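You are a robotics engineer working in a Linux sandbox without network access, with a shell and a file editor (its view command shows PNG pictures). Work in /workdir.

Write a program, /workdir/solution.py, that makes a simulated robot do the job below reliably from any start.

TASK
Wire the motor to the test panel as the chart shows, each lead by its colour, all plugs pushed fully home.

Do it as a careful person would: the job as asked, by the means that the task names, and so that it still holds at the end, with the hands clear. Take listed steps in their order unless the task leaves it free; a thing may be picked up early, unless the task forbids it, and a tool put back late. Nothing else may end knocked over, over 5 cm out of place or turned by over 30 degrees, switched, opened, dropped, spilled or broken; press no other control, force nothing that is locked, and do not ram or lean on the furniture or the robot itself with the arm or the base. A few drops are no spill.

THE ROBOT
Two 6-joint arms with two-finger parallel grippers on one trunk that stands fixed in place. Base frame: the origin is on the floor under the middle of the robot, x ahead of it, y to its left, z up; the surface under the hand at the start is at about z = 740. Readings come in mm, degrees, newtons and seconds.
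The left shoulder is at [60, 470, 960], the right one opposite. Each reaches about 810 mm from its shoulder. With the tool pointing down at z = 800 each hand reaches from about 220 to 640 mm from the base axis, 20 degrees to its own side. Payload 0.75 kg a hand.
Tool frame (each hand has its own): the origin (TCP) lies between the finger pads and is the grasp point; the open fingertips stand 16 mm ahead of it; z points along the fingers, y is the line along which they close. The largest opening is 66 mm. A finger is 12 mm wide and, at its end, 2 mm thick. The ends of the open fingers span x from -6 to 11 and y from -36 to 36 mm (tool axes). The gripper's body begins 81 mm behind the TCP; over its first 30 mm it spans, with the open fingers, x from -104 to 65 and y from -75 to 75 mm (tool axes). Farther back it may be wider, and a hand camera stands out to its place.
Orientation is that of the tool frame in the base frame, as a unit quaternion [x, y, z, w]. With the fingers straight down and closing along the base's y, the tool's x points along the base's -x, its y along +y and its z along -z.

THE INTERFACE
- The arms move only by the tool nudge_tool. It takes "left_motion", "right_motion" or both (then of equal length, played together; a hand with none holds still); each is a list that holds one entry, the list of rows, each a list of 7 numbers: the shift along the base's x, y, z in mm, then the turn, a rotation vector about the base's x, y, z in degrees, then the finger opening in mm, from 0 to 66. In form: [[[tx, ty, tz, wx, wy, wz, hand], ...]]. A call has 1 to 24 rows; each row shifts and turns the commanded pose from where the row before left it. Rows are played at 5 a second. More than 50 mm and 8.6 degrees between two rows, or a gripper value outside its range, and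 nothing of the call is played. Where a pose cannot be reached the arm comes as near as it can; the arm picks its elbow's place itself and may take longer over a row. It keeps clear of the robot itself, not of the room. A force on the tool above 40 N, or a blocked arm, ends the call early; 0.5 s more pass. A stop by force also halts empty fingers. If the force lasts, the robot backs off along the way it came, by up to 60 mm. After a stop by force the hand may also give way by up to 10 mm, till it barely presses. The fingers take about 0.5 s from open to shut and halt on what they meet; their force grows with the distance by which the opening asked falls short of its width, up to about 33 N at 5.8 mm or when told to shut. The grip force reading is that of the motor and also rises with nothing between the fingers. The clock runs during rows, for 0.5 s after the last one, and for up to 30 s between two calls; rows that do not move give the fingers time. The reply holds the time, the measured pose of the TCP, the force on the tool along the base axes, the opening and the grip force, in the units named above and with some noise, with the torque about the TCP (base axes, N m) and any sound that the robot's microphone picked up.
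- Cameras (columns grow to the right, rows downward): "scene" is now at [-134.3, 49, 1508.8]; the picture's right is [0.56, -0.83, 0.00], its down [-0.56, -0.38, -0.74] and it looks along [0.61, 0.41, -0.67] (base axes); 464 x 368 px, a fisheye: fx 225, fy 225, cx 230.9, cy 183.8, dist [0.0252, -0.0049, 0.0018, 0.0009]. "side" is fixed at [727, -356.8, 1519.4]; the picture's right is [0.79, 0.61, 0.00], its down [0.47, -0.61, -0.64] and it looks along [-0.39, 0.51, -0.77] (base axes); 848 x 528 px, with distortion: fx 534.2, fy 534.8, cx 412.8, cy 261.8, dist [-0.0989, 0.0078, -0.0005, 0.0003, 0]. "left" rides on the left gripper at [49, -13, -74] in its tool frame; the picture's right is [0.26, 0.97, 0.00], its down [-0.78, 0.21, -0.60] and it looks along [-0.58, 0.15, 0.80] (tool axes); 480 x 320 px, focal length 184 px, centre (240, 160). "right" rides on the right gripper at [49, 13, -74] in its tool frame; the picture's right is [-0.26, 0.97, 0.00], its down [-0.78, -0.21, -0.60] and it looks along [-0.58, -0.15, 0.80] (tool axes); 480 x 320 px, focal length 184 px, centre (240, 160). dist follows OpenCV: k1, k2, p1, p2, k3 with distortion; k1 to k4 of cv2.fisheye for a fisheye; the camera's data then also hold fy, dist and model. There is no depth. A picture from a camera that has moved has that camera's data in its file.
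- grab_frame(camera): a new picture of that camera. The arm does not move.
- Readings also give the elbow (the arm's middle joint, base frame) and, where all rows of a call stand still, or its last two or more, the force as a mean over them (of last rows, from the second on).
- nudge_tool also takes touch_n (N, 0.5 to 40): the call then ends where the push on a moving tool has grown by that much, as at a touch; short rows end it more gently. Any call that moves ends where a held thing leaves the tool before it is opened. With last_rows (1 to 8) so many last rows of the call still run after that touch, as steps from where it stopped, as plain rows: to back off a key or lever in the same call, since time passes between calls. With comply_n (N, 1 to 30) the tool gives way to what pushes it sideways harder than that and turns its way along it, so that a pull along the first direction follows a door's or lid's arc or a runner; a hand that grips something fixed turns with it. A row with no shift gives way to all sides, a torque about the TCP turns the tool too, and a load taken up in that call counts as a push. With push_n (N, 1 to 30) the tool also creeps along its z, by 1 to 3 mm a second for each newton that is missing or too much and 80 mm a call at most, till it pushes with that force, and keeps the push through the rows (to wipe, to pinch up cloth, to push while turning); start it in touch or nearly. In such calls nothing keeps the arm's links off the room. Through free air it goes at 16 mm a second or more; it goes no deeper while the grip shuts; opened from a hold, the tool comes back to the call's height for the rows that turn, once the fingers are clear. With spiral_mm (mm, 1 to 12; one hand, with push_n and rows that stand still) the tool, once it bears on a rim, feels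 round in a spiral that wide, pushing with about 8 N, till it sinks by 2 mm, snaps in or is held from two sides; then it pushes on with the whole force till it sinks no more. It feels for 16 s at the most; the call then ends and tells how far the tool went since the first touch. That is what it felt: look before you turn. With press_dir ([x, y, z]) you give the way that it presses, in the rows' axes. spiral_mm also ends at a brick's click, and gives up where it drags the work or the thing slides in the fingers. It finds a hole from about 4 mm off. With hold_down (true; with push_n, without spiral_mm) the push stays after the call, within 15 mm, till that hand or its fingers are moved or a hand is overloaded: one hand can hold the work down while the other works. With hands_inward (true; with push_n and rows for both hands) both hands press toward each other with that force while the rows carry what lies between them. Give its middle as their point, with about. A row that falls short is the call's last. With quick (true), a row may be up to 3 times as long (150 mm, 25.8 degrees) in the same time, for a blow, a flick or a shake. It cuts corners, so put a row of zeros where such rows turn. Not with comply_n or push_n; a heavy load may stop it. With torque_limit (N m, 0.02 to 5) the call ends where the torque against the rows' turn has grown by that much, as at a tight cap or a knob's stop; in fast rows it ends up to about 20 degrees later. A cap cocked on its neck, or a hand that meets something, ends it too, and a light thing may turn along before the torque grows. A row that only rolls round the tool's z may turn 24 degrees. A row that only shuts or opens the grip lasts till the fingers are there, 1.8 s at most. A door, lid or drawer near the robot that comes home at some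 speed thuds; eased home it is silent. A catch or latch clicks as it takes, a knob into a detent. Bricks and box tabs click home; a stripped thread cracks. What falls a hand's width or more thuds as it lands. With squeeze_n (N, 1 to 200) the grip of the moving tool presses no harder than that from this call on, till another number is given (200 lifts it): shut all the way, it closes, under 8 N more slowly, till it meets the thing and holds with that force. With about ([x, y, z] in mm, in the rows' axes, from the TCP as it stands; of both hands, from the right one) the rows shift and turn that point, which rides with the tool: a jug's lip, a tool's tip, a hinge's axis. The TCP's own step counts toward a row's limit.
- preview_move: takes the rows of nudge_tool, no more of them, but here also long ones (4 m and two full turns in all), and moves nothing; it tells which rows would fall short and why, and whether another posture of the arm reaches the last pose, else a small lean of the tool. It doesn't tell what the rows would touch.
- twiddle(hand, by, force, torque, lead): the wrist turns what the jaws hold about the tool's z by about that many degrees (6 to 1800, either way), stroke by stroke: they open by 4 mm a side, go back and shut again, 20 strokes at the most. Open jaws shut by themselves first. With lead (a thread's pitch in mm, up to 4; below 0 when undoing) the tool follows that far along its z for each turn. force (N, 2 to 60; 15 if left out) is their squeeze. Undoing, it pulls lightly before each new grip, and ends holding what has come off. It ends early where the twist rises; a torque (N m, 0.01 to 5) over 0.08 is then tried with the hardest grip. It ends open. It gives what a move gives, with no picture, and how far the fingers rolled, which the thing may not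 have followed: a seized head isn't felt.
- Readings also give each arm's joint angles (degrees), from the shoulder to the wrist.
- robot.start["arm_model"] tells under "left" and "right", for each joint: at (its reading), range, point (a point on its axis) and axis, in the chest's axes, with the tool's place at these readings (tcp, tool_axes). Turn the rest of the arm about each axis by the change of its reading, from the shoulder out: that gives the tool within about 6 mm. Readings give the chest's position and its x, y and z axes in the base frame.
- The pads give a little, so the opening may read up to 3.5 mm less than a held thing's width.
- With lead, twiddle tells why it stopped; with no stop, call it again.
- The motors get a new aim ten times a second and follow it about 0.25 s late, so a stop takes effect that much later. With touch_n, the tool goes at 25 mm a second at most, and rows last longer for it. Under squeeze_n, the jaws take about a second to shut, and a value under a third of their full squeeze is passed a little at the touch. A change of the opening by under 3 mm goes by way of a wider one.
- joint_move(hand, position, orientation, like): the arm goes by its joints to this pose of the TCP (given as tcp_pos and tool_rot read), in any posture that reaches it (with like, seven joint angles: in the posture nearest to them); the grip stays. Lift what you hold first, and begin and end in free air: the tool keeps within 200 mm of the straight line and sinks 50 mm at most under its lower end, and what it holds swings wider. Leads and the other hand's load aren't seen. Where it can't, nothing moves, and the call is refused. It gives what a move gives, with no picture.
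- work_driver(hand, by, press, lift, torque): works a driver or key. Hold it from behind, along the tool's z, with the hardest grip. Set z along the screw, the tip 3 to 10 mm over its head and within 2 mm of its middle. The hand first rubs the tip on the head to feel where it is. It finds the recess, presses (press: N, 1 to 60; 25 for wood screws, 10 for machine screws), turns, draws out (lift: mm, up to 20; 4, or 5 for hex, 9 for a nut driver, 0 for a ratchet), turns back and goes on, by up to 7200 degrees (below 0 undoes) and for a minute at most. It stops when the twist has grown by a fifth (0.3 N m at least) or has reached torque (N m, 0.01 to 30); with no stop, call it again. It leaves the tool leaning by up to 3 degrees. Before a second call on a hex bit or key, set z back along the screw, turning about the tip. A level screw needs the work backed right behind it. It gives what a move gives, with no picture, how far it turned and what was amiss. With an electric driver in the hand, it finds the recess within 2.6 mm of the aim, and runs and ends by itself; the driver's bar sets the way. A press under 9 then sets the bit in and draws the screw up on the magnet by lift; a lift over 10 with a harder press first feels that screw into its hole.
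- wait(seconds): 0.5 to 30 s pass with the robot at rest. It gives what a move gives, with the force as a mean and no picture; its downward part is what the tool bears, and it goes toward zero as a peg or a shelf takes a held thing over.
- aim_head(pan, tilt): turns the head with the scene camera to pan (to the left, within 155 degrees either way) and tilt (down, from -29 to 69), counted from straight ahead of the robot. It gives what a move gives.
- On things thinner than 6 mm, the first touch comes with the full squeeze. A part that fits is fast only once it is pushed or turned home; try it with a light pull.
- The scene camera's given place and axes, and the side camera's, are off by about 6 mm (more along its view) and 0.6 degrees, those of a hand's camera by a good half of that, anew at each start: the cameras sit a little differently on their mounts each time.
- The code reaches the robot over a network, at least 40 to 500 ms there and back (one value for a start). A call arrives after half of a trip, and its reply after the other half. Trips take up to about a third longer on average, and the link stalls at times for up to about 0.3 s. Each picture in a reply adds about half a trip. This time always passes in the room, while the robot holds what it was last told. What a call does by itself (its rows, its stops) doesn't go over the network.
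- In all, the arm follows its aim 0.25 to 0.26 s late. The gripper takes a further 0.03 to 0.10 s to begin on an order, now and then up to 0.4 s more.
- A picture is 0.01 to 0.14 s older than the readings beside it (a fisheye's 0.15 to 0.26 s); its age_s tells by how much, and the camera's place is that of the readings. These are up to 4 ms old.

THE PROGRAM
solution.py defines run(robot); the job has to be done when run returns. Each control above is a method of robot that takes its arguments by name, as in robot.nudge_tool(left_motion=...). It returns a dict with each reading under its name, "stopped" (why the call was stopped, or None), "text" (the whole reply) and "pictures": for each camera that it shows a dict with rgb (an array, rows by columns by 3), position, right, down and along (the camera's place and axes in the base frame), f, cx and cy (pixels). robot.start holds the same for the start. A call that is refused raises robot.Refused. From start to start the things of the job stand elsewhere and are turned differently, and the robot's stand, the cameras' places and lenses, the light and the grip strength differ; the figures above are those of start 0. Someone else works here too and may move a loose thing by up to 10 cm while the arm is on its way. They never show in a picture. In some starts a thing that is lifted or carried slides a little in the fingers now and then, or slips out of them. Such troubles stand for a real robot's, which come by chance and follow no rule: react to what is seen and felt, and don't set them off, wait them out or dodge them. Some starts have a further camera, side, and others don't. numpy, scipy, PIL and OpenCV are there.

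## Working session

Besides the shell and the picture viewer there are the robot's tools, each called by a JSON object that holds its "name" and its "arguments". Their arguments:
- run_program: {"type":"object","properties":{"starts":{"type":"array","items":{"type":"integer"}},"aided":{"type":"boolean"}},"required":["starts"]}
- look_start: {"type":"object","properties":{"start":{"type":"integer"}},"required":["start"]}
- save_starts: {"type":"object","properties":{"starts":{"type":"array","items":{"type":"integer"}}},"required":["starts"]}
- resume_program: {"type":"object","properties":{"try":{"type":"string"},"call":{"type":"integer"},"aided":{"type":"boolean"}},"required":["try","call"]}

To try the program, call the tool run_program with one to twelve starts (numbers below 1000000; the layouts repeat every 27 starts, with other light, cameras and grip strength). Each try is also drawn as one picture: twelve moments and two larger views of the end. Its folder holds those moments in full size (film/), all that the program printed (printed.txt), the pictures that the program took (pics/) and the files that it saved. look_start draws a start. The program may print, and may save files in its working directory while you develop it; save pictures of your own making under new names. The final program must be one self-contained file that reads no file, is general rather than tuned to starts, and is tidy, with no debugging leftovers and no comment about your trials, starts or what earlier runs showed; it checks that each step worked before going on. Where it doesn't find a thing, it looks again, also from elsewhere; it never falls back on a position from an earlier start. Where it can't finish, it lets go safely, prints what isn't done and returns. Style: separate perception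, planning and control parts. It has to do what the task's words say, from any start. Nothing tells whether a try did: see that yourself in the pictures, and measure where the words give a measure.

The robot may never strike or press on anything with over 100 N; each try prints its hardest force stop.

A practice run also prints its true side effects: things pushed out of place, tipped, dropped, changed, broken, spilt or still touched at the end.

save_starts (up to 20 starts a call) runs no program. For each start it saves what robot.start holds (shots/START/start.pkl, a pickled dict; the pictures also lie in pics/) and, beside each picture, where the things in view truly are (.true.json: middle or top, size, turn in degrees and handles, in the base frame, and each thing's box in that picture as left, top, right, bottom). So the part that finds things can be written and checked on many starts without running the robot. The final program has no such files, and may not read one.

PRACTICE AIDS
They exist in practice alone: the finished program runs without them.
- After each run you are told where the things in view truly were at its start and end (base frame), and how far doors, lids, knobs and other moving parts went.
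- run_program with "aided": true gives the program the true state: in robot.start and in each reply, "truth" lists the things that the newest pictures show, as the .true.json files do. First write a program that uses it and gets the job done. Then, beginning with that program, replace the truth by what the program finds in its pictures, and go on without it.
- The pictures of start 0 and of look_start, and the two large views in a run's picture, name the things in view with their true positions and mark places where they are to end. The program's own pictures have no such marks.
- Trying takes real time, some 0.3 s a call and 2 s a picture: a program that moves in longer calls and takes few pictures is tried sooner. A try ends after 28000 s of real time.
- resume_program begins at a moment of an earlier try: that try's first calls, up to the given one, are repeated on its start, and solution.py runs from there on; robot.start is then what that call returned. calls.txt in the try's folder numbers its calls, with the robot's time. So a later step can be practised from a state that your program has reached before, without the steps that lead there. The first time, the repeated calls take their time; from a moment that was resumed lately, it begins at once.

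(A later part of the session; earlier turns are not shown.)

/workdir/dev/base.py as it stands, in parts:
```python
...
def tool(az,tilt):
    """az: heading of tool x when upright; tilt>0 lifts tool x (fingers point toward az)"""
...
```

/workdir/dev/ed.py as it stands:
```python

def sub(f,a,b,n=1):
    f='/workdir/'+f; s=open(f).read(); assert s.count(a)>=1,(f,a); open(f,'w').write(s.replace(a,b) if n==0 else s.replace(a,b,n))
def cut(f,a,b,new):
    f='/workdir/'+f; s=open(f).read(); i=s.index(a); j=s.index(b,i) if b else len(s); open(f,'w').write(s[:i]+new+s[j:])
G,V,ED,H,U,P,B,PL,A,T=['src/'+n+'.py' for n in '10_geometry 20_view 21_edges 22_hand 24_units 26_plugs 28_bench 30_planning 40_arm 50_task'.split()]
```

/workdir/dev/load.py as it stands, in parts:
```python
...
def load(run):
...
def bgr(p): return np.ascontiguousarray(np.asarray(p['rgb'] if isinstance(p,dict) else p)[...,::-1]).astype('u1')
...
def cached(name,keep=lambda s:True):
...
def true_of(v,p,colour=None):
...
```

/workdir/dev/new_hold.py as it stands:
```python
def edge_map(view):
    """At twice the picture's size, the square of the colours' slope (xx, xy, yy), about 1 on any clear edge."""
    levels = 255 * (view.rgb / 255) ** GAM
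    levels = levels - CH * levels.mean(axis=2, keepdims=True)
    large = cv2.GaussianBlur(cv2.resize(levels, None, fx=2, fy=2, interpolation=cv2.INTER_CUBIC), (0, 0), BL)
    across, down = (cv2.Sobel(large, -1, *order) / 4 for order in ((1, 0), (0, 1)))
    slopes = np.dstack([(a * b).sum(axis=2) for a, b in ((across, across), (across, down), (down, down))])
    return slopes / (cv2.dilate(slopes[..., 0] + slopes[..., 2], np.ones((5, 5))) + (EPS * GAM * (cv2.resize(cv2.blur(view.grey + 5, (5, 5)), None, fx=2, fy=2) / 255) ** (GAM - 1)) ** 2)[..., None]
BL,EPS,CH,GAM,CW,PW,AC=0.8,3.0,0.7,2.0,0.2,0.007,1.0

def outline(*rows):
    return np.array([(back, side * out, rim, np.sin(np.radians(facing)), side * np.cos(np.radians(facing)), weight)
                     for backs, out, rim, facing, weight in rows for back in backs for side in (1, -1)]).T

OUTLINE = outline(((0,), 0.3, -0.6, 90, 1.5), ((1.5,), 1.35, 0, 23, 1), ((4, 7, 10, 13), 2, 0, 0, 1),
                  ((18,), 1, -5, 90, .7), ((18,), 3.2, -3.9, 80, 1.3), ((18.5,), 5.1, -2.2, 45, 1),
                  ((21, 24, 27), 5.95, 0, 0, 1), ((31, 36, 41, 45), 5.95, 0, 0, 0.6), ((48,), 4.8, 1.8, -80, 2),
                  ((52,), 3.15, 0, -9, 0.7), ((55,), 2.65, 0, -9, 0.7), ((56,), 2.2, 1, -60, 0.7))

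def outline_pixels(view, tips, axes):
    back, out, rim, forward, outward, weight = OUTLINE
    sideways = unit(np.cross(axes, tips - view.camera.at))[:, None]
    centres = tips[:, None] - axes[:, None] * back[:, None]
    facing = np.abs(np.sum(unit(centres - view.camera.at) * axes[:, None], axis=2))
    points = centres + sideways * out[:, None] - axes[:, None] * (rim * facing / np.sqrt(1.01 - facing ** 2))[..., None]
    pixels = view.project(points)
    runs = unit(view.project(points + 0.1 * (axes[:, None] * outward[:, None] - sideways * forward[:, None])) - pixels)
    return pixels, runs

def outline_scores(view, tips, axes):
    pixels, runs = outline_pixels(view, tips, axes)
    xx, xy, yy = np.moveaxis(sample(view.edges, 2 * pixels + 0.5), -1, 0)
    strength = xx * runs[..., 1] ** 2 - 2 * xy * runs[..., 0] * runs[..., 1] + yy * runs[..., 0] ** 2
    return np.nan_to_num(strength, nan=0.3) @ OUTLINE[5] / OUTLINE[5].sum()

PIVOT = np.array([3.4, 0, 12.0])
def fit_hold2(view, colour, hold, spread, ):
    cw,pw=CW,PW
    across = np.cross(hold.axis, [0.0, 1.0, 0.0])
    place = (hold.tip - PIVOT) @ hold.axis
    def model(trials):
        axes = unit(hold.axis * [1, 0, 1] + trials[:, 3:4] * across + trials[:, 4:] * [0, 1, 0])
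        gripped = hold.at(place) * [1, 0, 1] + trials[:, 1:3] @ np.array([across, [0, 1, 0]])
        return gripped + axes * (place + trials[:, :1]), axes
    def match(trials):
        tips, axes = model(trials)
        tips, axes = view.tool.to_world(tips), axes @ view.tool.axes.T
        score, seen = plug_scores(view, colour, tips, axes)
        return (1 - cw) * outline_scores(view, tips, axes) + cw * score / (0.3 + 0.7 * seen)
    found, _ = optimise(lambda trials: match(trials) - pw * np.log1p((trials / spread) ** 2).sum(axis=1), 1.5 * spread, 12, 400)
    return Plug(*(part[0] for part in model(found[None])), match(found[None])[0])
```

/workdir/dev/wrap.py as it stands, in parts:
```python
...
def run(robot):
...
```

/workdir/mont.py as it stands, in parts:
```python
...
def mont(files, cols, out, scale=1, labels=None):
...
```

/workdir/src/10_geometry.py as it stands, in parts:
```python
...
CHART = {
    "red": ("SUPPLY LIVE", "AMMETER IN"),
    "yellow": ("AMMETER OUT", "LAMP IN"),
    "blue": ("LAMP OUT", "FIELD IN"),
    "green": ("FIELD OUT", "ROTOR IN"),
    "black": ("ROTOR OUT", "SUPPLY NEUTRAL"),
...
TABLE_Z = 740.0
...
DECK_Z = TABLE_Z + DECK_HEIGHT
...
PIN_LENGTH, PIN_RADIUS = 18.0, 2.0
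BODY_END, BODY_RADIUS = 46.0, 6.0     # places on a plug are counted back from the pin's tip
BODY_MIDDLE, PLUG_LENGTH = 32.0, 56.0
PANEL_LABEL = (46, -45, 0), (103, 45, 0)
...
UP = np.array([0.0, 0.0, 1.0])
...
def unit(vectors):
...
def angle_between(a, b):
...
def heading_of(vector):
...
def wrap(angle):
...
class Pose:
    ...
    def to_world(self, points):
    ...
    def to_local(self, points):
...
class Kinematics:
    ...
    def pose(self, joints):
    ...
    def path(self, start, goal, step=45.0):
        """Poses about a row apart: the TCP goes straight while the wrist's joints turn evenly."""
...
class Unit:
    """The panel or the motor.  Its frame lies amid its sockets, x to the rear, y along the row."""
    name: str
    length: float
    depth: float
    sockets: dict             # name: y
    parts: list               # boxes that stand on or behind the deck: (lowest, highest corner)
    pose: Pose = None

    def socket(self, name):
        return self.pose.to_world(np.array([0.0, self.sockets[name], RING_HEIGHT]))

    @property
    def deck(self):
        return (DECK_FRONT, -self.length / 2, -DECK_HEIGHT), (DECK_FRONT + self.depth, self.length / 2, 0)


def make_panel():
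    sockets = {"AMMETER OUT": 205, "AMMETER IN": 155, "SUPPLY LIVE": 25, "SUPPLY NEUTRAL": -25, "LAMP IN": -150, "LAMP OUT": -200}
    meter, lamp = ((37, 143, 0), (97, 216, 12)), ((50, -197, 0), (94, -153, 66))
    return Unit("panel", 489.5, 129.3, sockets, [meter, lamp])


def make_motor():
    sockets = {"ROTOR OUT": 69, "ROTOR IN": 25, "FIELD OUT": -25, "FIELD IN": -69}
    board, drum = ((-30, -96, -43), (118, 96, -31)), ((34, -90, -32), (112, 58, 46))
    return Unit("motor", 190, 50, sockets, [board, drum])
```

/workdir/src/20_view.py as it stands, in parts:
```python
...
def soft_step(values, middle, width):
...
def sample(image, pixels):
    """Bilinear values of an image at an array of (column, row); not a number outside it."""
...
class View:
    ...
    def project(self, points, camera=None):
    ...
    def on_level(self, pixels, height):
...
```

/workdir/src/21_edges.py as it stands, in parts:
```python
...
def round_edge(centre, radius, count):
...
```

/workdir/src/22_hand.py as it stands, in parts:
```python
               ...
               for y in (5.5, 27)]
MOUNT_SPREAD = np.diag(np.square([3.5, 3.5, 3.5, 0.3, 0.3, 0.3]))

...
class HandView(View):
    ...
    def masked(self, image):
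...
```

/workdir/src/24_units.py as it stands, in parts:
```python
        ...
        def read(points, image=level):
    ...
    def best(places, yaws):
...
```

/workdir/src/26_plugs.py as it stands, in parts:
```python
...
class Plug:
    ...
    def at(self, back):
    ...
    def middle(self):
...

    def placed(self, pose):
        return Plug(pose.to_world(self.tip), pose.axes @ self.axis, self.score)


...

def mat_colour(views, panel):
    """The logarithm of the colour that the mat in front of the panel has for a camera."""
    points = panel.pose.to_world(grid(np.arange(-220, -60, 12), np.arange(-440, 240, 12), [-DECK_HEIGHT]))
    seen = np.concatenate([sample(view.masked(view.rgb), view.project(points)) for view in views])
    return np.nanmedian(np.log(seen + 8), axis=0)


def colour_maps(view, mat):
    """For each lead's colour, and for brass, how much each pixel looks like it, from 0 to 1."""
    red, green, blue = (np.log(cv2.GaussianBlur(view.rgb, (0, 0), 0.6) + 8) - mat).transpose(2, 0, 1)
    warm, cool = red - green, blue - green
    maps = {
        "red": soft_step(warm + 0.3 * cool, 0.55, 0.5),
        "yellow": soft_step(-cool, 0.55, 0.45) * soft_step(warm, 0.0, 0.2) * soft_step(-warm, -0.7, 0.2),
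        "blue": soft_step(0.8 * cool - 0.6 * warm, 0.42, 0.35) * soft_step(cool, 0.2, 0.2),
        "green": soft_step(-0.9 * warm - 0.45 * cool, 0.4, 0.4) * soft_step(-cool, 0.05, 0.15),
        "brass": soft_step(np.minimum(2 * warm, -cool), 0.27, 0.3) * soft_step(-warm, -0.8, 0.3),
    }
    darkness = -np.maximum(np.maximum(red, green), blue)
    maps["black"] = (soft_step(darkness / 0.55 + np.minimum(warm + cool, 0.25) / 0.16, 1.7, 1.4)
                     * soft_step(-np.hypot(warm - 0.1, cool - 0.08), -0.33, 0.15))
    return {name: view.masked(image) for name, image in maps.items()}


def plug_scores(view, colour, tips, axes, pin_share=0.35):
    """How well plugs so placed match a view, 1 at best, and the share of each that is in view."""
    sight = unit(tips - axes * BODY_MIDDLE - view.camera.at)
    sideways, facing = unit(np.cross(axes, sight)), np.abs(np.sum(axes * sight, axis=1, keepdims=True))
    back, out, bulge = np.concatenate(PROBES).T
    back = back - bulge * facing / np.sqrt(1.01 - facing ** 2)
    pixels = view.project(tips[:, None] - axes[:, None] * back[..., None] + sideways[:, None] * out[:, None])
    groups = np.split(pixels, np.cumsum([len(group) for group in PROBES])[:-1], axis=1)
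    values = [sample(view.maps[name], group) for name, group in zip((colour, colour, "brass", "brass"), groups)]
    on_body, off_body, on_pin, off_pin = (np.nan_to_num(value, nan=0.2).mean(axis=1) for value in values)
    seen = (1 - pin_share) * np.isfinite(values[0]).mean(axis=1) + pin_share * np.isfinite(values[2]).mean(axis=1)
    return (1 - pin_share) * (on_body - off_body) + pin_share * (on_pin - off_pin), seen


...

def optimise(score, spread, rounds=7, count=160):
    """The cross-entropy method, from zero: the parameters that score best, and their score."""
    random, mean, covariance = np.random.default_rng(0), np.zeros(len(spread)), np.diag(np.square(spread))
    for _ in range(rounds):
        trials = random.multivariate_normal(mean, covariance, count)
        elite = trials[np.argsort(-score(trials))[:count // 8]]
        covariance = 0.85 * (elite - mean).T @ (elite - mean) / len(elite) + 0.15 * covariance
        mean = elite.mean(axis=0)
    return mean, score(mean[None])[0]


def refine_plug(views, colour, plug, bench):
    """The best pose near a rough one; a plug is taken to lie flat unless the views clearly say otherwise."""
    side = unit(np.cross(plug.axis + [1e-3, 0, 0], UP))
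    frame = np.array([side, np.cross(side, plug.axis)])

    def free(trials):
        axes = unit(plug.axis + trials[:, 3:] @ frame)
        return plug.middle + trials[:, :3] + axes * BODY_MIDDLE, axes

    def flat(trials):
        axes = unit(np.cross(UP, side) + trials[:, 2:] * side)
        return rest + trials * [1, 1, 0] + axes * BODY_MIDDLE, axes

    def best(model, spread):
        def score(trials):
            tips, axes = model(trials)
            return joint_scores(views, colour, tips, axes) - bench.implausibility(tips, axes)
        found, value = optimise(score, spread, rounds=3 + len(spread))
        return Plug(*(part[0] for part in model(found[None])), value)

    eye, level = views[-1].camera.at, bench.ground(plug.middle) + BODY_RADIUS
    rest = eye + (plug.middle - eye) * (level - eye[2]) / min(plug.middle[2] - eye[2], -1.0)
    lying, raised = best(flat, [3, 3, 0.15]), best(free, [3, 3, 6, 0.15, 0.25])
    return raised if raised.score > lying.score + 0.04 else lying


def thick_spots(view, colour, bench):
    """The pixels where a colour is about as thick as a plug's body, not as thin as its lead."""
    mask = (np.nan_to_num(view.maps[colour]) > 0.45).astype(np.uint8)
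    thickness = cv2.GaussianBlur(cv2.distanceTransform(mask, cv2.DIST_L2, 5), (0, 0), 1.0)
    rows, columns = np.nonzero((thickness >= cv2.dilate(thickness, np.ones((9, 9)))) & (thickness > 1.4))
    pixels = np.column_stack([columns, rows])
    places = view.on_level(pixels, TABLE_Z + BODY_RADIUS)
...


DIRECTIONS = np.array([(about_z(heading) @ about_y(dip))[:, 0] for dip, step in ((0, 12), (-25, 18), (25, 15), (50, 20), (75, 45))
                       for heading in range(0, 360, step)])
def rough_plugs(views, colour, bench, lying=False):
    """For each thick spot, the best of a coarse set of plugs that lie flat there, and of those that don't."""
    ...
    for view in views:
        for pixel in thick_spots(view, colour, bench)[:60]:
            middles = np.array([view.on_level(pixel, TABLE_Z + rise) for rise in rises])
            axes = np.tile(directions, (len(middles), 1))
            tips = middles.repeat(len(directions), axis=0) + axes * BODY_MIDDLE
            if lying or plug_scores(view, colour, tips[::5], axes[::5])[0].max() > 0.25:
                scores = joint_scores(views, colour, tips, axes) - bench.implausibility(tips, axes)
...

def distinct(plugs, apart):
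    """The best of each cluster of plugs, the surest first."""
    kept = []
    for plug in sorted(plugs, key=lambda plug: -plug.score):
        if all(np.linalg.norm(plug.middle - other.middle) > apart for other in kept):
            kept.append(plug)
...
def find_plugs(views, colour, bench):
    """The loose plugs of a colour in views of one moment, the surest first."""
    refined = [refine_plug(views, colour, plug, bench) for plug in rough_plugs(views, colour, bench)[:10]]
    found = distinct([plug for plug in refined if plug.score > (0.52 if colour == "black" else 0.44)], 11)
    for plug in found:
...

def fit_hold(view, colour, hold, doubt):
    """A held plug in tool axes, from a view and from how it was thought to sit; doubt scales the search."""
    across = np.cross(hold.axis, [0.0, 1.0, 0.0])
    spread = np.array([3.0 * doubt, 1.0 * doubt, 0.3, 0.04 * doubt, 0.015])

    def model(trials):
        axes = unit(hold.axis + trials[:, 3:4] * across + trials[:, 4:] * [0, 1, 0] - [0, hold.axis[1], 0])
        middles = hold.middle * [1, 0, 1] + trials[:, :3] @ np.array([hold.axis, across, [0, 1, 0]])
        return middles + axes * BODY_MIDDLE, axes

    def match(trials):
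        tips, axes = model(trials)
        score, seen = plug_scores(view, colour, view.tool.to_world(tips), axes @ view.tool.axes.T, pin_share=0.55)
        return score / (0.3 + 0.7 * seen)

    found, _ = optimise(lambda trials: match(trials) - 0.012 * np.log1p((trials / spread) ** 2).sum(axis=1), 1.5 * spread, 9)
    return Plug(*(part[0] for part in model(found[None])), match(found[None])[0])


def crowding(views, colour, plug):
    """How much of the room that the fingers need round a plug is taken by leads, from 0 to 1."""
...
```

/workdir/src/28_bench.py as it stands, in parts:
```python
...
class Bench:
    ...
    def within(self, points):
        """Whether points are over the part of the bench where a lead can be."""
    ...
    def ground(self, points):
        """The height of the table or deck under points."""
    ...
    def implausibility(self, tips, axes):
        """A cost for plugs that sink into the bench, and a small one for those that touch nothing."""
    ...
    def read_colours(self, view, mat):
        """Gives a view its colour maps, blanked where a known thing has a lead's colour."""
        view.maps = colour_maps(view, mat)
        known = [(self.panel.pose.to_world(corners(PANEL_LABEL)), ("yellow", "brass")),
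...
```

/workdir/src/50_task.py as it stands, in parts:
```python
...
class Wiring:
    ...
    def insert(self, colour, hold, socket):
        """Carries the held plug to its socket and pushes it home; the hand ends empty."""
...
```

View /workdir/tmp/a.png

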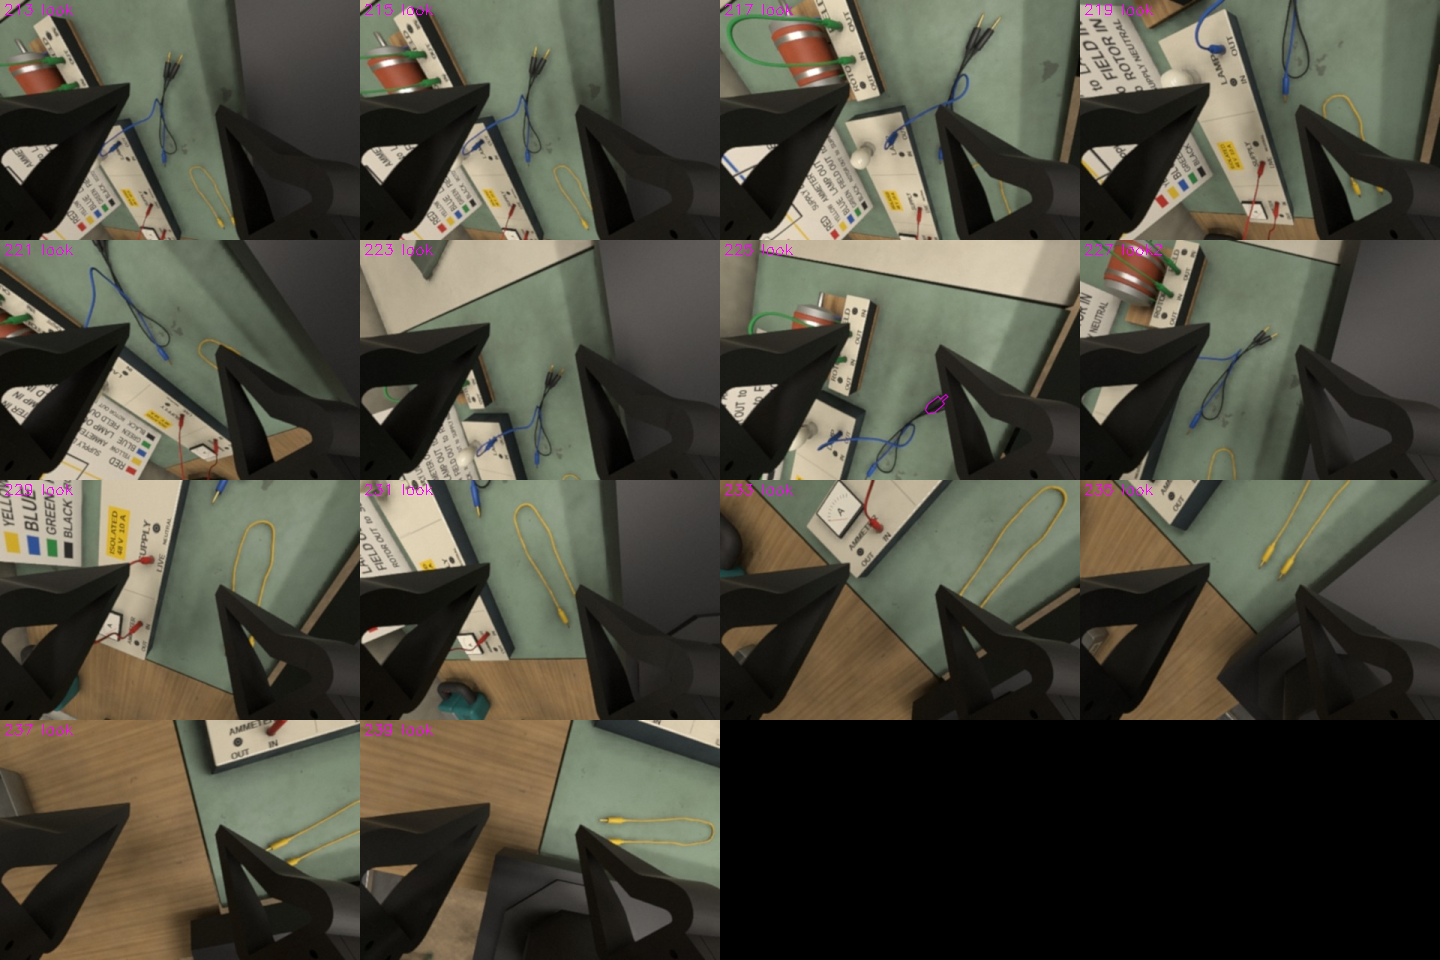

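```bash
cd /workdir && cat > dev/t27.py <<'E'
exec(open('/workdir/dev/load.py').read())
for v in cached('looks',lambda s:s['label']=='again3'):
    p=v.plugs[0];T=true_of(v,p)
    if T: print(v.run[-1],v.n,v.colour[:3],'%.0f'%wrap(heading_of(p.axis)-T['yaw']),T['tilt'],end=' | ')
E
python3 dev/t27.py
```

```text
0 33 red 86 90 | 0 61 red 104 69 | 0 63 red 104 70 | 0 91 gre -91 90 | 0 186 gre 59 53 | 0 248 gre 89 90 | 0 250 gre 89 90 | 0 410 blu -83 84 | 0 498 blu -89 90 | 0 500 blu -89 90 | 1 32 red -89 90 | 1 69 red -88 77 | 1 71 red -88 77 | 1 137 gre -91 90 | 1 163 gre -58 48 | 1 165 gre -58 48 | 1 191 blu 162 85 | 1 193 blu 162 85 | 1 247 yel -85 90 | 1 251 yel -85 90 | 1 253 yel -86 90 | 1 352 yel -88 89 | 1 354 yel -89 89 | 1 404 blu -92 90 | 2 32 red -88 90 | 2 59 gre 66 88 | 2 88 gre -81 48 | 2 90 gre -81 48 | 2 117 blu -90 90 | 2 148 bla 92 90 | 2 150 bla 91 90 | 2 180 yel -88 90 | 2 218 bla 91 90 | 2 239 bla -89 90 | 2 241 bla -89 90 | 2 280 yel -90 90 | 2 282 yel -90 90 | 2 318 blu -91 90 | 2 346 blu 90 90 | 2 384 blu 91 90 | 3 33 red -89 90 | 3 77 red -90 90 | 3 120 gre 91 90 | 3 156 blu 89 90 | 3 215 blu 90 90 | 3 217 blu 89 90 | 3 292 bla -90 90 | 3 361 bla 94 97 | 3 363 bla 95 97 | 3 434 bla 91 94 | 3 463 yel -90 90 | 3 487 yel -90 90 | 3 543 yel 88 85 | 3 545 yel 89 85 | 4 32 red -89 90 | 4 61 red -85 70 | 4 63 red -90 70 | 4 65 red -88 70 | 4 67 red -84 70 | 4 74 red -87 70 | 4 101 gre 91 90 | 4 156 gre -89 90 | 4 204 gre -96 77 | 4 206 gre -106 77 | 4 208 gre -107 77 | 4 275 gre 91 90 | 4 330 gre -89 90 | 4 404 gre -89 90 | 4 462 blu -89 90 | 5 32 red 90 90 | 5 105 red -90 90 | 5 107 red -90 90 | 5 160 red 117 101 | 5 179 red 91 90 | 5 206 red -90 90 | 5 248 gre 90 90 | 5 281 blu -91 90 | 5 321 bla 90 90 | 5 418 yel -84 90 | 5 467 bla -90 90 | 5 469 bla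 -89 90 | 5 527 bla 92 86 | 5 592 bla 91 90 | 
```

```bash
cd /workdir && python3 - <<'E'
exec(open('dev/ed.py').read())
sub(G,"BODY_END, BODY_RADIUS = 46.0, 6.0 ","BODY_END, BODY_RADIUS = 48.0, 6.0 ")
sub(G,"BODY_MIDDLE, PLUG_LENGTH = 32.0, 56.0","BODY_MIDDLE, PLUG_LENGTH = 33.0, 56.0")
cut(P,"    def placed(self, pose):","def mat_colour",'''    @property
    def reversed(self):
        return Plug(self.at(2 * BODY_MIDDLE), -self.axis)

    def placed(self, pose):
        return Plug(pose.to_world(self.tip), pose.axes @ self.axis, self.score)


def probes(*rows):
    """Points about a plug, on both sides of it: how far back from the tip, how far out, and a third value
    that tells how far a round face bulges there when it is seen at a slant."""
    return np.array([(back, side * out, bulge) for backs, out, bulge in rows for back in backs
                     for side in ((1, -1) if out else (1,))], float)


ON_BODY = probes(((19.3, 22), 0, -5.5), ((19.6, 22), 4.5, -3), ((27, 33, 39, 45, 51, 55, 60), 0, 0),
                 ((27, 33, 39, 45), 4.7, 0), ((51,), 2.4, 0))
OFF_BODY = probes(((20, 28, 36, 45), 7.4, 0), ((24, 40), 9, 0), ((16.6, 13.5), 4, -4), ((52, 57), 5.5, 1))
ON_PIN = probes(((1.5, 4, 8, 12), 0, 0), ((4, 10), 1.1, 0))
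OFF_PIN = probes(((3, 9), 3.4, 0), ((-1.2, -3, -6), 0, 0))
PROBES = [ON_BODY, OFF_BODY, ON_PIN, OFF_PIN]

# The outline as rows of probes, each with the degrees by which it faces forward there, and its weight.
OUTLINE_ROWS = ((((0,), 0.3, -0.6), 90, 1.5), (((1.5,), 1.35, 0), 23, 1), (((4, 7, 10, 13), 2, 0), 0, 1),
                (((18,), 1, -5), 90, 0.7), (((18,), 3.2, -3.9), 80, 1.3), (((18.5,), 5.1, -2.2), 45, 1),
                (((21, 24, 27), 5.95, 0), 0, 1), (((31, 36, 41, 45), 5.95, 0), 0, 0.6), (((48,), 4.8, 1.8), -80, 2),
                (((52,), 3.15, 0), -9, 0.7), (((55,), 2.65, 0), -9, 0.7), (((56,), 2.2, 1), -60, 0.7))
OUTLINE = probes(*(row[0] for row in OUTLINE_ROWS))
OUTLINE_FACING, OUTLINE_WEIGHT = np.array([row[1:] for row in OUTLINE_ROWS for _ in probes(row[0])]).T
OUTLINE_RUN = np.column_stack([np.cos(np.radians(OUTLINE_FACING)),
                               np.sin(np.radians(OUTLINE_FACING)) * np.sign(OUTLINE[:, 1]), 0 * OUTLINE_FACING])


''')
cut(P,"def plug_scores","def optimise",'''def edge_map(view):
    """At twice the picture's size, the squared slope of its light (xx, xy, yy), scaled to 1 on any clear edge."""
    def enlarged(image):
        return cv2.GaussianBlur(cv2.resize(image, None, fx=2, fy=2, interpolation=cv2.INTER_CUBIC), (0, 0), 0.8)
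    light = view.rgb ** 2
    light = enlarged(light - 0.7 * light.mean(axis=2, keepdims=True))
    across, down = (cv2.Sobel(light, -1, *order) / 4 for order in ((1, 0), (0, 1)))
    slopes = np.dstack([(a * b).sum(axis=2) for a, b in ((across, across), (across, down), (down, down))])
    grain = enlarged(6 * cv2.blur(view.grey + 5, (5, 5))) ** 2
    return slopes / (cv2.dilate(slopes[..., 0] + slopes[..., 2], np.ones((5, 5))) + grain)[..., None]


def probe_pixels(view, tips, axes, points):
    """Where the probes of many plugs fall in a view."""
    back, out, bulge = points.T
    sight = tips - view.camera.at
    sideways = np.cross(axes, sight)
    apart = np.linalg.norm(sideways, axis=1, keepdims=True) + 1e-6
    back = back + bulge * np.minimum(np.abs(np.sum(sight * axes, axis=1, keepdims=True) - back) / apart, 8)
    return view.project(tips[:, None] - axes[:, None] * back[..., None] + (sideways / apart)[:, None] * out[:, None])


def colour_scores(view, colour, tips, axes):
    """How well plugs so placed match the colours of a view, 1 at best, and the share of each that is in view."""
    pixels = probe_pixels(view, tips, axes, np.concatenate(PROBES))
    groups = np.split(pixels, np.cumsum([len(group) for group in PROBES])[:-1], axis=1)
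    values = [sample(view.maps[name], group) for name, group in zip((colour, colour, "brass", "brass"), groups)]
    on_body, off_body, on_pin, off_pin = (np.nan_to_num(value, nan=0.2).mean(axis=1) for value in values)
    seen = 0.65 * np.isfinite(values[0]).mean(axis=1) + 0.35 * np.isfinite(values[2]).mean(axis=1)
    return 0.65 * (on_body - off_body) + 0.35 * (on_pin - off_pin), seen


def outline_scores(view, tips, axes):
    """How well the outlines of plugs so placed fall on the edges in a view, about 0.7 at best."""
    pixels = probe_pixels(view, tips, axes, OUTLINE)
    x, y = np.moveaxis(unit(probe_pixels(view, tips, axes, OUTLINE + 0.1 * OUTLINE_RUN) - pixels), -1, 0)
    xx, xy, yy = np.moveaxis(sample(view.maps["edges"], 2 * pixels + 0.5), -1, 0)
    return np.average(np.nan_to_num(xx * y * y - 2 * xy * x * y + yy * x * x, nan=0.3), axis=1, weights=OUTLINE_WEIGHT)


def joint_scores(views, colour, tips, axes, sharpness=0.0):
    """The match of colours over several views, where the nearer count more and what is hidden counts little.

    The outline in the last view has a share of sharpness in it.
    """
    total = weight = shown = 0.0
    for view in views:
        score, seen = colour_scores(view, colour, tips, axes)
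        nearness = 1 / np.linalg.norm(tips.mean(axis=0) - view.camera.at)
        total, weight, shown = total + nearness * score, weight + nearness * seen, np.maximum(shown, seen)
    scores = total / (weight + 1e-9) * (0.5 + 0.5 * shown) * np.minimum(2 * shown, 1)
    return (1 - sharpness) * scores + sharpness * outline_scores(views[-1], tips, axes) if sharpness else scores


''')
cut(P,"def refine_plug","def thick_spots",'''def adjust_plug(views, colour, plug, bench, flat, sharpness):
    """The best pose near a given one, either level at its height or in any way."""
    side = unit(np.cross(plug.axis + [1e-3, 0, 0], UP))
    sight = unit(plug.middle - views[-1].camera.at)
    aside = unit(np.cross(sight, plug.axis))
    if flat:
        shifts, leans = 3 * np.array([plug.axis, side]), np.array([0.15 * side])
    else:
        shifts = np.array([3 * aside, 3 * np.cross(sight, aside), (7 + 12 * sharpness) * sight])
        leans = np.array([0.15 * aside, (0.25 + 0.5 * sharpness) * np.cross(aside, plug.axis)])

    def model(trials):
        axes = unit(plug.axis + trials[:, len(shifts):] @ leans)
        return plug.middle + trials[:, :len(shifts)] @ shifts + axes * BODY_MIDDLE, axes

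    def score(trials):
        tips, axes = model(trials)
        return joint_scores(views, colour, tips, axes, sharpness) - bench.implausibility(tips, axes)

    freedoms = len(shifts) + len(leans)
    found, value = optimise(score, np.full(freedoms, 0.4 if sharpness else 1.0), rounds=3 + freedoms)
    return Plug(*(part[0] for part in model(found[None])), value)


def refine_plug(views, colour, plug, bench):
    """The best pose near a rough one, either way round; a plug lies flat unless the views say otherwise."""
    eye, level = views[-1].camera.at, bench.ground(plug.middle) + BODY_RADIUS
    rest = eye + (plug.middle - eye) * (level - eye[2]) / min(plug.middle[2] - eye[2], -1.0)
    axis, found = unit(plug.axis * [1, 1, 0] + [1e-3, 0, 0]), []
    for start, flat in ((Plug(rest + axis * BODY_MIDDLE, axis), True), (plug, False)):
        rough = adjust_plug(views, colour, start, bench, flat, 0.0)
        found.append(max((adjust_plug(views, colour, way, bench, flat, 0.55) for way in (rough, rough.reversed)),
                         key=lambda fit: fit.score) if rough.score > 0.3 else rough)
    lying, raised = found
    return raised if raised.score > lying.score + 0.04 else lying


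''')
sub(P,"plug_scores(view, colour, tips[::5]","colour_scores(view, colour, tips[::5]")
sub(P,"""    return {name: view.masked(image) for name, image in maps.items()}""","""    return {name: view.masked(image) for name, image in maps.items()}""")
cut(P,"def fit_hold","def crowding",'''def fit_hold(view, colour, hold, doubt):
    """A held plug in tool axes, from a view and from how it was thought to sit; doubt scales the search."""
    across, place = np.cross(hold.axis, [0.0, 1.0, 0.0]), (hold.tip - PINCH) @ hold.axis
    spread = np.array([2.0 * doubt, 1.0 * doubt, 0.4, 0.07 * doubt, 0.015])

    def model(trials):
        axes = unit(hold.axis * [1, 0, 1] + trials[:, 3:4] * across + trials[:, 4:] * [0, 1, 0])
        pinched = hold.at(place) * [1, 0, 1] + trials[:, 1:3] @ np.array([across, [0, 1, 0]])
        return pinched + axes * (place + trials[:, :1]), axes

    def match(trials):
        tips, axes = model(trials)
        return joint_scores([view], colour, view.tool.to_world(tips), axes @ view.tool.axes.T, 0.8)

    found, _ = optimise(lambda trials: match(trials) - 0.007 * np.log1p((trials / spread) ** 2).sum(axis=1),
                        1.5 * spread, rounds=12, count=480)
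    return Plug(*(part[0] for part in model(found[None])), match(found[None])[0])


''')
sub(H,"MOUNT_SPREAD =","PINCH = np.array([3.4, 0.0, 12.0])        # the middle of the patch by which the pads hold a plug\nMOUNT_SPREAD =")
sub(B,"view.maps = colour_maps(view, mat)",'view.maps = dict(colour_maps(view, mat), edges=edge_map(view))')
E
cat > dev/t28.py <<'E'
# detection test on cached looks, all colours
exec(open('/workdir/dev/load.py').read())
part=int(sys.argv[1]); R=[];c=[0]
def keep(s):
    if not s['label'].startswith('look'): return False
    c[0]+=1; return c[0]%4==part
t0=time.time()
for v in cached(sys.argv[2] if len(sys.argv)>2 else 'looks',keep):
    b=v.bench
    for col in CHART:
        F=distinct([refine_plug([v],col,p,b) for p in rough_plugs([v],col,b)[:10]],11)
        T=[t for t in v.truth if t['name']==col+' plug']; hit=set()
        def crop(P,p=None):
            u=v.project(P); k=np.linalg.norm(P-v.camera.at)/100; im=cv2.warpAffine(bgr(v.rgb),np.array([[k,0,80-k*u[0]],[0,k,80-k*u[1]]]),(160,160),flags=cv2.INTER_CUBIC)
            if p:
                for w in probe_pixels(v,p.tip[None],p.axis[None],OUTLINE)[0]: cv2.circle(im,tuple(np.round(((w-u)*k+80)*8).clip(-9999,9999).astype(int).tolist()),4,(255,0,255),-1,cv2.LINE_AA,3)
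            return im
        for p in F:
            if p.score<.3: continue
            u=v.project(p.at(28.)); d=[np.linalg.norm(v.project(np.array(t['centre']))-u)*np.linalg.norm(t['centre']-v.camera.at)/184 for t in T]
            ok=bool(T) and min(d)<14
            if ok: hit.add(int(np.argmin(d)))
            t=T[int(np.argmin(d))] if ok else None
            R.append(dict(kind='T' if ok else 'F',run=v.run,n=v.n,col=col,sc=p.score,t=t,dz=t and p.at(28.)[2]-t['centre'][2],dt=t and angle_between(p.axis,-UP)-t['tilt'],im=crop(p.middle,p),dist=np.linalg.norm(p.middle-v.camera.at)))
        for i,t in enumerate(T):
            P=np.array(t['centre']); ring=P+round_edge(np.zeros(3),15,6).points
            if i not in hit and np.linalg.norm(P-v.camera.at)<330 and np.isfinite(sample(v.maps[col],v.project(ring))).all() and t['tilt']>15:
                R.append(dict(kind='M',run=v.run,n=v.n,col=col,sc=0,t=t,im=crop(P)))
pickle.dump(R,open(f'/workdir/tmp/det{part}.pkl','wb')); print(time.time()-t0,c)
E
cat > dev/t29.py <<'E'
import pickle,numpy as np,sys
sys.path.insert(0,'/workdir'); from mont import mont
np.set_printoptions(precision=2,suppress=True)
R=sum([pickle.load(open(f'/workdir/tmp/det{p}.pkl','rb')) for p in (0,2)],[])
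for col in ('red','yellow','green','blue','black'):
    T=[r for r in R if r['col']==col and r['kind']=='T' and r['t']['tilt']>15 and r['dist']<330]; F=[r['sc'] for r in R if r['col']==col and r['kind']=='F']
    print(col,len(T),'true sc',np.percentile([r['sc'] for r in T],[5,15,50]),'|dz|',np.percentile([abs(r['dz']) for r in T],[50,80,90]),'false',np.sort(F)[::-1][:8],'missed',sum(r['col']==col and r['kind']=='M' for r in R))
S=sorted([r for r in R if r['kind']=='F'],key=lambda r:-r['sc'])[:20]+[r for r in R if r['kind']=='M'][:10]+sorted([r for r in R if r['kind']=='T' and r['t']['tilt']>15 and r['dist']<330],key=lambda r:r['sc'])[:20:2]+[r for r in R if r['kind']=='T' and r['col']=='yellow' and r['dist']<330][::2][:10]
mont([r['im'] for r in S],10,'/workdir/tmp/a.png',1,['%s%s@%d %s %.2f'%(r['kind'],r['run'][-1],r['n'],r['col'][:3],r['sc']) for r in S])
E
export OMP_NUM_THREADS=1 OPENBLAS_NUM_THREADS=1; python3 dev/t28.py 0 & python3 dev/t28.py 2; wait; python3 dev/t29.py
```

```text
59.87693810462952 [211]
68.64379096031189 [211]
red 9 true sc [0.52 0.54 0.63] |dz| [0.  3.2 5. ] false [0.45 0.44 0.44 0.44 0.43 0.43 0.42 0.41] missed 1
yellow 28 true sc [0.48 0.5  0.56] |dz| [0.   0.6  3.76] false [0.66 0.55 0.51 0.51 0.51 0.5  0.49 0.48] missed 1
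green 13 true sc [0.53 0.55 0.59] |dz| [ 2.   12.67 15.8 ] false [0.54 0.51 0.49 0.48 0.46 0.46 0.45 0.45] missed 1
blue 51 true sc [0.47 0.52 0.58] |dz| [0. 2. 5.] false [0.6  0.57 0.57 0.56 0.5  0.41 0.4  0.39] missed 0
black 79 true sc [0.38 0.43 0.53] |dz| [ 0.    1.09 10.87] false [0.59 0.53 0.46 0.45 0.44 0.44 0.43 0.42] missed 12
```

View /workdir/tmp/a.png

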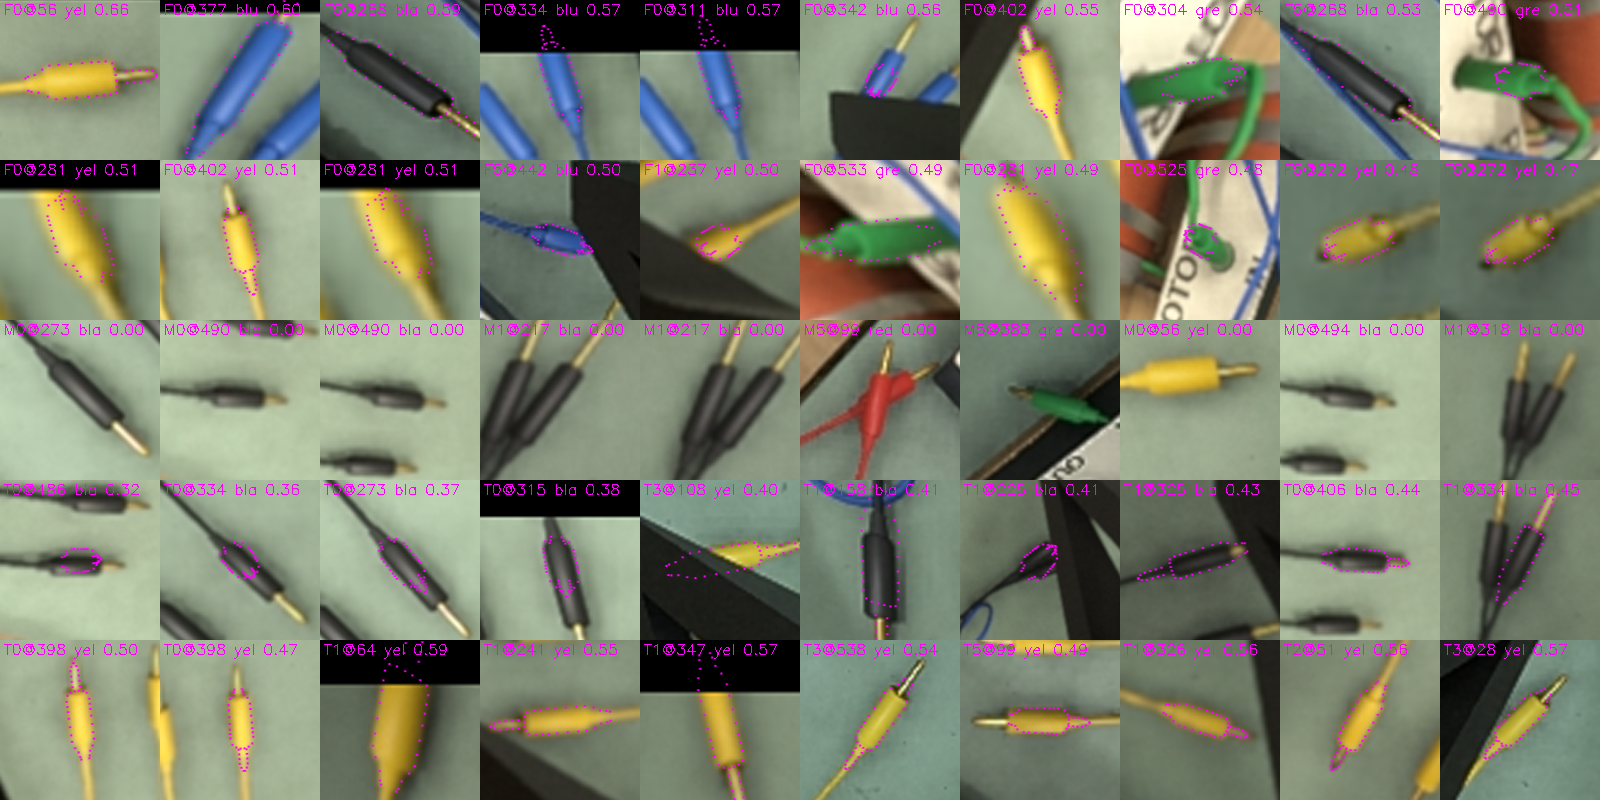

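```bash
cd /workdir && cat > dev/t30.py <<'E'
exec(open('/workdir/dev/load.py').read())
W={('012_start%s'%a.split('@')[0],int(a.split('@')[1])):a.split('@')[2] for a in sys.argv[1:]}
ims=[]
for v in cached('looks',lambda s:(s['run'],s['n']) in W):
    col=W[v.run,v.n]; T=[t for t in v.truth if t['name']==col+' plug']; P=np.mean([t['centre'] for t in T],0)
    u=v.project(P); k=np.linalg.norm(P-v.camera.at)/100
    M=np.dstack([np.nan_to_num(v.maps[col],nan=.3),np.nan_to_num(v.maps[col]),np.nan_to_num(v.maps['brass'])])*255
    for x,y in thick_spots(v,col,v.bench): M[y,x]=(255,0,255)
    ims+=[cv2.warpAffine(i,np.array([[k,0,100-k*u[0]],[0,k,100-k*u[1]]]),(200,200),flags=cv2.INTER_CUBIC) for i in (bgr(v.rgb),M.astype('u1'))]
    print(v.run,v.n,np.exp(v.mat)-8,[round(p.score,2) for p in rough_plugs([v],col,v.bench)[:12]])
mont(ims,8,'tmp/a.png')
E
python3 dev/t30.py 0@273@black 0@490@black 1@217@black 1@318@black 5@99@yellow 5@99@red 0@398@yellow 5@383@green 1@352@yellow 3@463@yellow 3@543@yellow 4@325@black
```

```text
012_start0 273 [143.47 159.87 134.55] [np.float64(0.26), np.float64(0.25), np.float64(0.23)]
012_start0 398 [149.65 162.18 135.  ] [np.float64(0.41), np.float64(0.39), np.float64(0.37), np.float64(0.31)]
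012_start0 490 [149.65 162.18 135.  ] []
012_start1 217 [118.72 130.43 108.92] [np.float64(0.37), np.float64(0.31)]
012_start1 318 [118.72 130.43 108.92] [np.float64(0.37), np.float64(0.32), np.float64(0.3), np.float64(0.22)]
012_start1 352 [118.72 130.43 108.92] [np.float64(0.59), np.float64(0.56)]
012_start3 463 [112.05 137.62 121.26] [np.float64(0.78), np.float64(0.78), np.float64(0.69), np.float64(0.66), np.float64(0.66), np.float64(0.65), np.float64(0.64), np.float64(0.59)]
012_start3 543 [123.02 133.   112.84] [np.float64(0.54), np.float64(0.53), np.float64(0.38)]
012_start4 325 [107.95 117.    99.11] [np.float64(0.53), np.float64(0.51), np.float64(0.51), np.float64(0.48), np.float64(0.46), np.float64(0.41)]
012_start5 99 [132.57 146.74 127.79] [np.float64(0.47), np.float64(0.38), np.float64(0.35), np.float64(0.29)]
012_start5 383 [116.16 134.33 116.86] [np.float64(0.46), np.float64(0.42), np.float64(0.4)]
```

View /workdir/tmp/a.png

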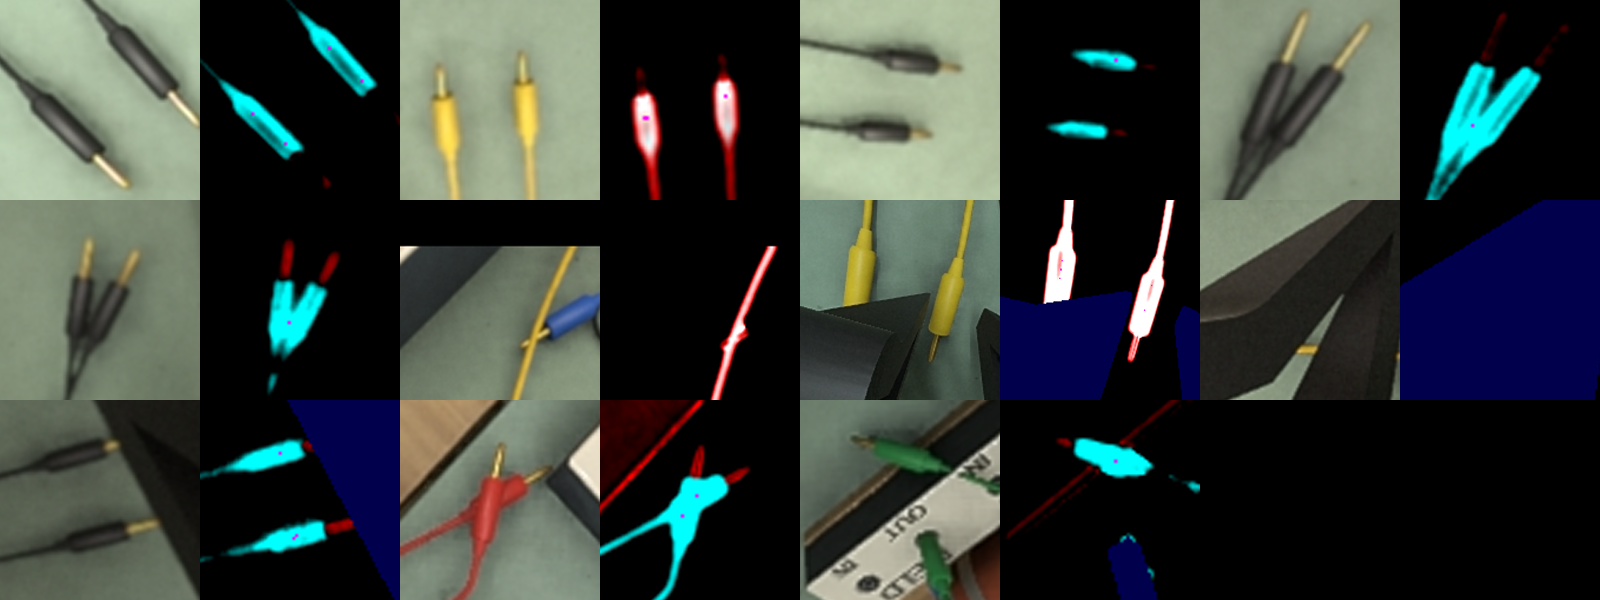

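```bash
cd /workdir && python3 - <<'E'
exec(open('dev/ed.py').read())
sub(P,"""OFF_PIN = probes(((3, 9), 3.4, 0), ((-1.2, -3, -6), 0, 0))
PROBES = [ON_BODY, OFF_BODY, ON_PIN, OFF_PIN]""","""OFF_PIN = probes(((3, 9), 3.8, 0), ((-1.5, -3), 0, 0))
AHEAD = probes(*(((back,), out, 0) for back in (-3.5, -8) for out in (0, 2, 4)))      # a lead goes on where a pin ends
PROBES = [ON_BODY, OFF_BODY, ON_PIN, OFF_PIN, AHEAD]""")
cut(P,"    values = [sample(view.maps[name], group)","def outline_scores",'''    values = [sample(view.maps[name], group) for name, group in zip([colour] * 2 + ["brass"] * 3, groups)]
    on_body, off_body, on_pin, off_pin = (np.nan_to_num(value, nan=0.2).mean(axis=1) for value in values[:4])
    goes_on = np.nan_to_num(values[4]).reshape(-1, 2, 5).max(axis=2).min(axis=1)
    seen = 0.65 * np.isfinite(values[0]).mean(axis=1) + 0.35 * np.isfinite(values[2]).mean(axis=1)
    return 0.65 * (on_body - off_body) + 0.35 * (on_pin - np.maximum(off_pin, goes_on * (colour == "yellow"))), seen


''')
sub(P,'''        "brass": soft_step(np.minimum(2 * warm, -cool), 0.27, 0.3) * soft_step(-warm, -0.8, 0.3),
    }
''','''    }
    golden = np.minimum(2 * warm, 0.3 * warm - cool) * soft_step(-warm, -0.8, 0.3)
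    golden = cv2.morphologyEx(np.maximum(golden, 0).astype(np.float32), cv2.MORPH_TOPHAT, np.ones((15, 15)))
    maps["brass"] = soft_step(golden / np.clip(cv2.dilate(golden, np.ones((5, 5))), 0.2, 0.6), 0.55, 0.6)
''')
sub(P,'''    maps["black"] = (soft_step(darkness / 0.55 + np.minimum(warm + cool, 0.25) / 0.16, 1.7, 1.4)
                     * soft_step(-np.hypot(warm - 0.1, cool - 0.08), -0.33, 0.15))
''','''    black = (soft_step(darkness / 0.55 + np.minimum(warm + cool, 0.25) / 0.16, 1.55, 1.2)
             * soft_step(-np.hypot(warm - 0.1, cool - 0.08), -0.33, 0.15))
    maps["black"] = cv2.morphologyEx(black.astype(np.float32), cv2.MORPH_CLOSE, np.ones((3, 3)))
''')
cut(P,"    rows, columns = np.nonzero((thickness >=","DIRECTIONS =",'''    rows, columns = np.nonzero((thickness >= cv2.dilate(thickness, np.ones((3, 3))) - 0.4) & (thickness > 1.3))
    pixels = np.column_stack([columns, rows])
    places = view.on_level(pixels, TABLE_Z + BODY_RADIUS)
    ratio = thickness[rows, columns] * view.camera.to_local(places)[:, 2] / view.focal / BODY_RADIUS
    ratio *= (ratio < 2.5) & (bench.within(places) | bench.within(view.on_level(pixels, DECK_Z + 30)))
    spots = []
    while len(spots) < 100 and (ratio > 0.5).any():
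        spots.append(pixels[ratio.argmax()])
        ratio *= np.linalg.norm(places - places[ratio.argmax()], axis=1) > 7 * max(1, ratio.max())
    return spots


''')
sub(P,"thick_spots(view, colour, bench)[:60]","thick_spots(view, colour, bench)")
sub(P,'''def distinct(plugs, apart):
    """The best of each cluster of plugs, the surest first."""''','''def distinct(plugs, apart, twist=181):
    """The best of each cluster of plugs that are alike in place and direction, the surest first."""''')
sub(P,"if all(np.linalg.norm(plug.middle - other.middle) > apart for other in kept):","if all(np.linalg.norm(plug.middle - other.middle) > apart or angle_between(plug.axis, other.axis) > twist\n               for other in kept):")
sub(P,"for plug in rough_plugs(views, colour, bench)[:10]]","for plug in distinct(rough_plugs(views, colour, bench), 12, 20)[:10]]")
sub(P,'(0.52 if colour == "black" else 0.44)','0.44')
sub('dev/t28.py',"rough_plugs([v],col,b)[:10]","distinct(rough_plugs([v],col,b),12,20)[:10]")
sub('dev/t28.py',"            ok=bool(T) and min(d)<14\n","            ok=bool(T) and min(d)<20\n            if not ok and (len(T)<2 and col!='black' or s0(v)): continue\n")
sub('dev/t28.py',"t0=time.time()","t0=time.time(); s0=lambda v: v.run[-1]=='0' and v.n>170")
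E
export OMP_NUM_THREADS=1 OPENBLAS_NUM_THREADS=1; python3 dev/t28.py 0 & python3 dev/t28.py 2; wait; python3 dev/t29.py
```

```text
136.03824949264526 [211]
147.99303698539734 [211]
red 9 true sc [0.59 0.61 0.69] |dz| [0.  3.6 5. ] false [0.54 0.53 0.52 0.52 0.52 0.5  0.49 0.48] missed 1
yellow 34 true sc [0.41 0.44 0.59] |dz| [ 0.   11.41 18.67] false [0.5  0.43 0.41 0.41 0.4  0.4  0.38 0.37] missed 0
green 18 true sc [0.55 0.57 0.64] |dz| [ 1.91 12.72 16.53] false [0.55 0.52 0.44 0.43 0.41 0.41 0.41 0.4 ] missed 0
blue 56 true sc [0.48 0.54 0.63] |dz| [ 0.    2.38 12.23] false [0.55 0.4  0.39 0.37 0.36 0.35 0.35 0.35] missed 0
black 89 true sc [0.49 0.53 0.6 ] |dz| [0. 0. 2.] false [0.47 0.47 0.46 0.45 0.45 0.44 0.44 0.44] missed 0
```

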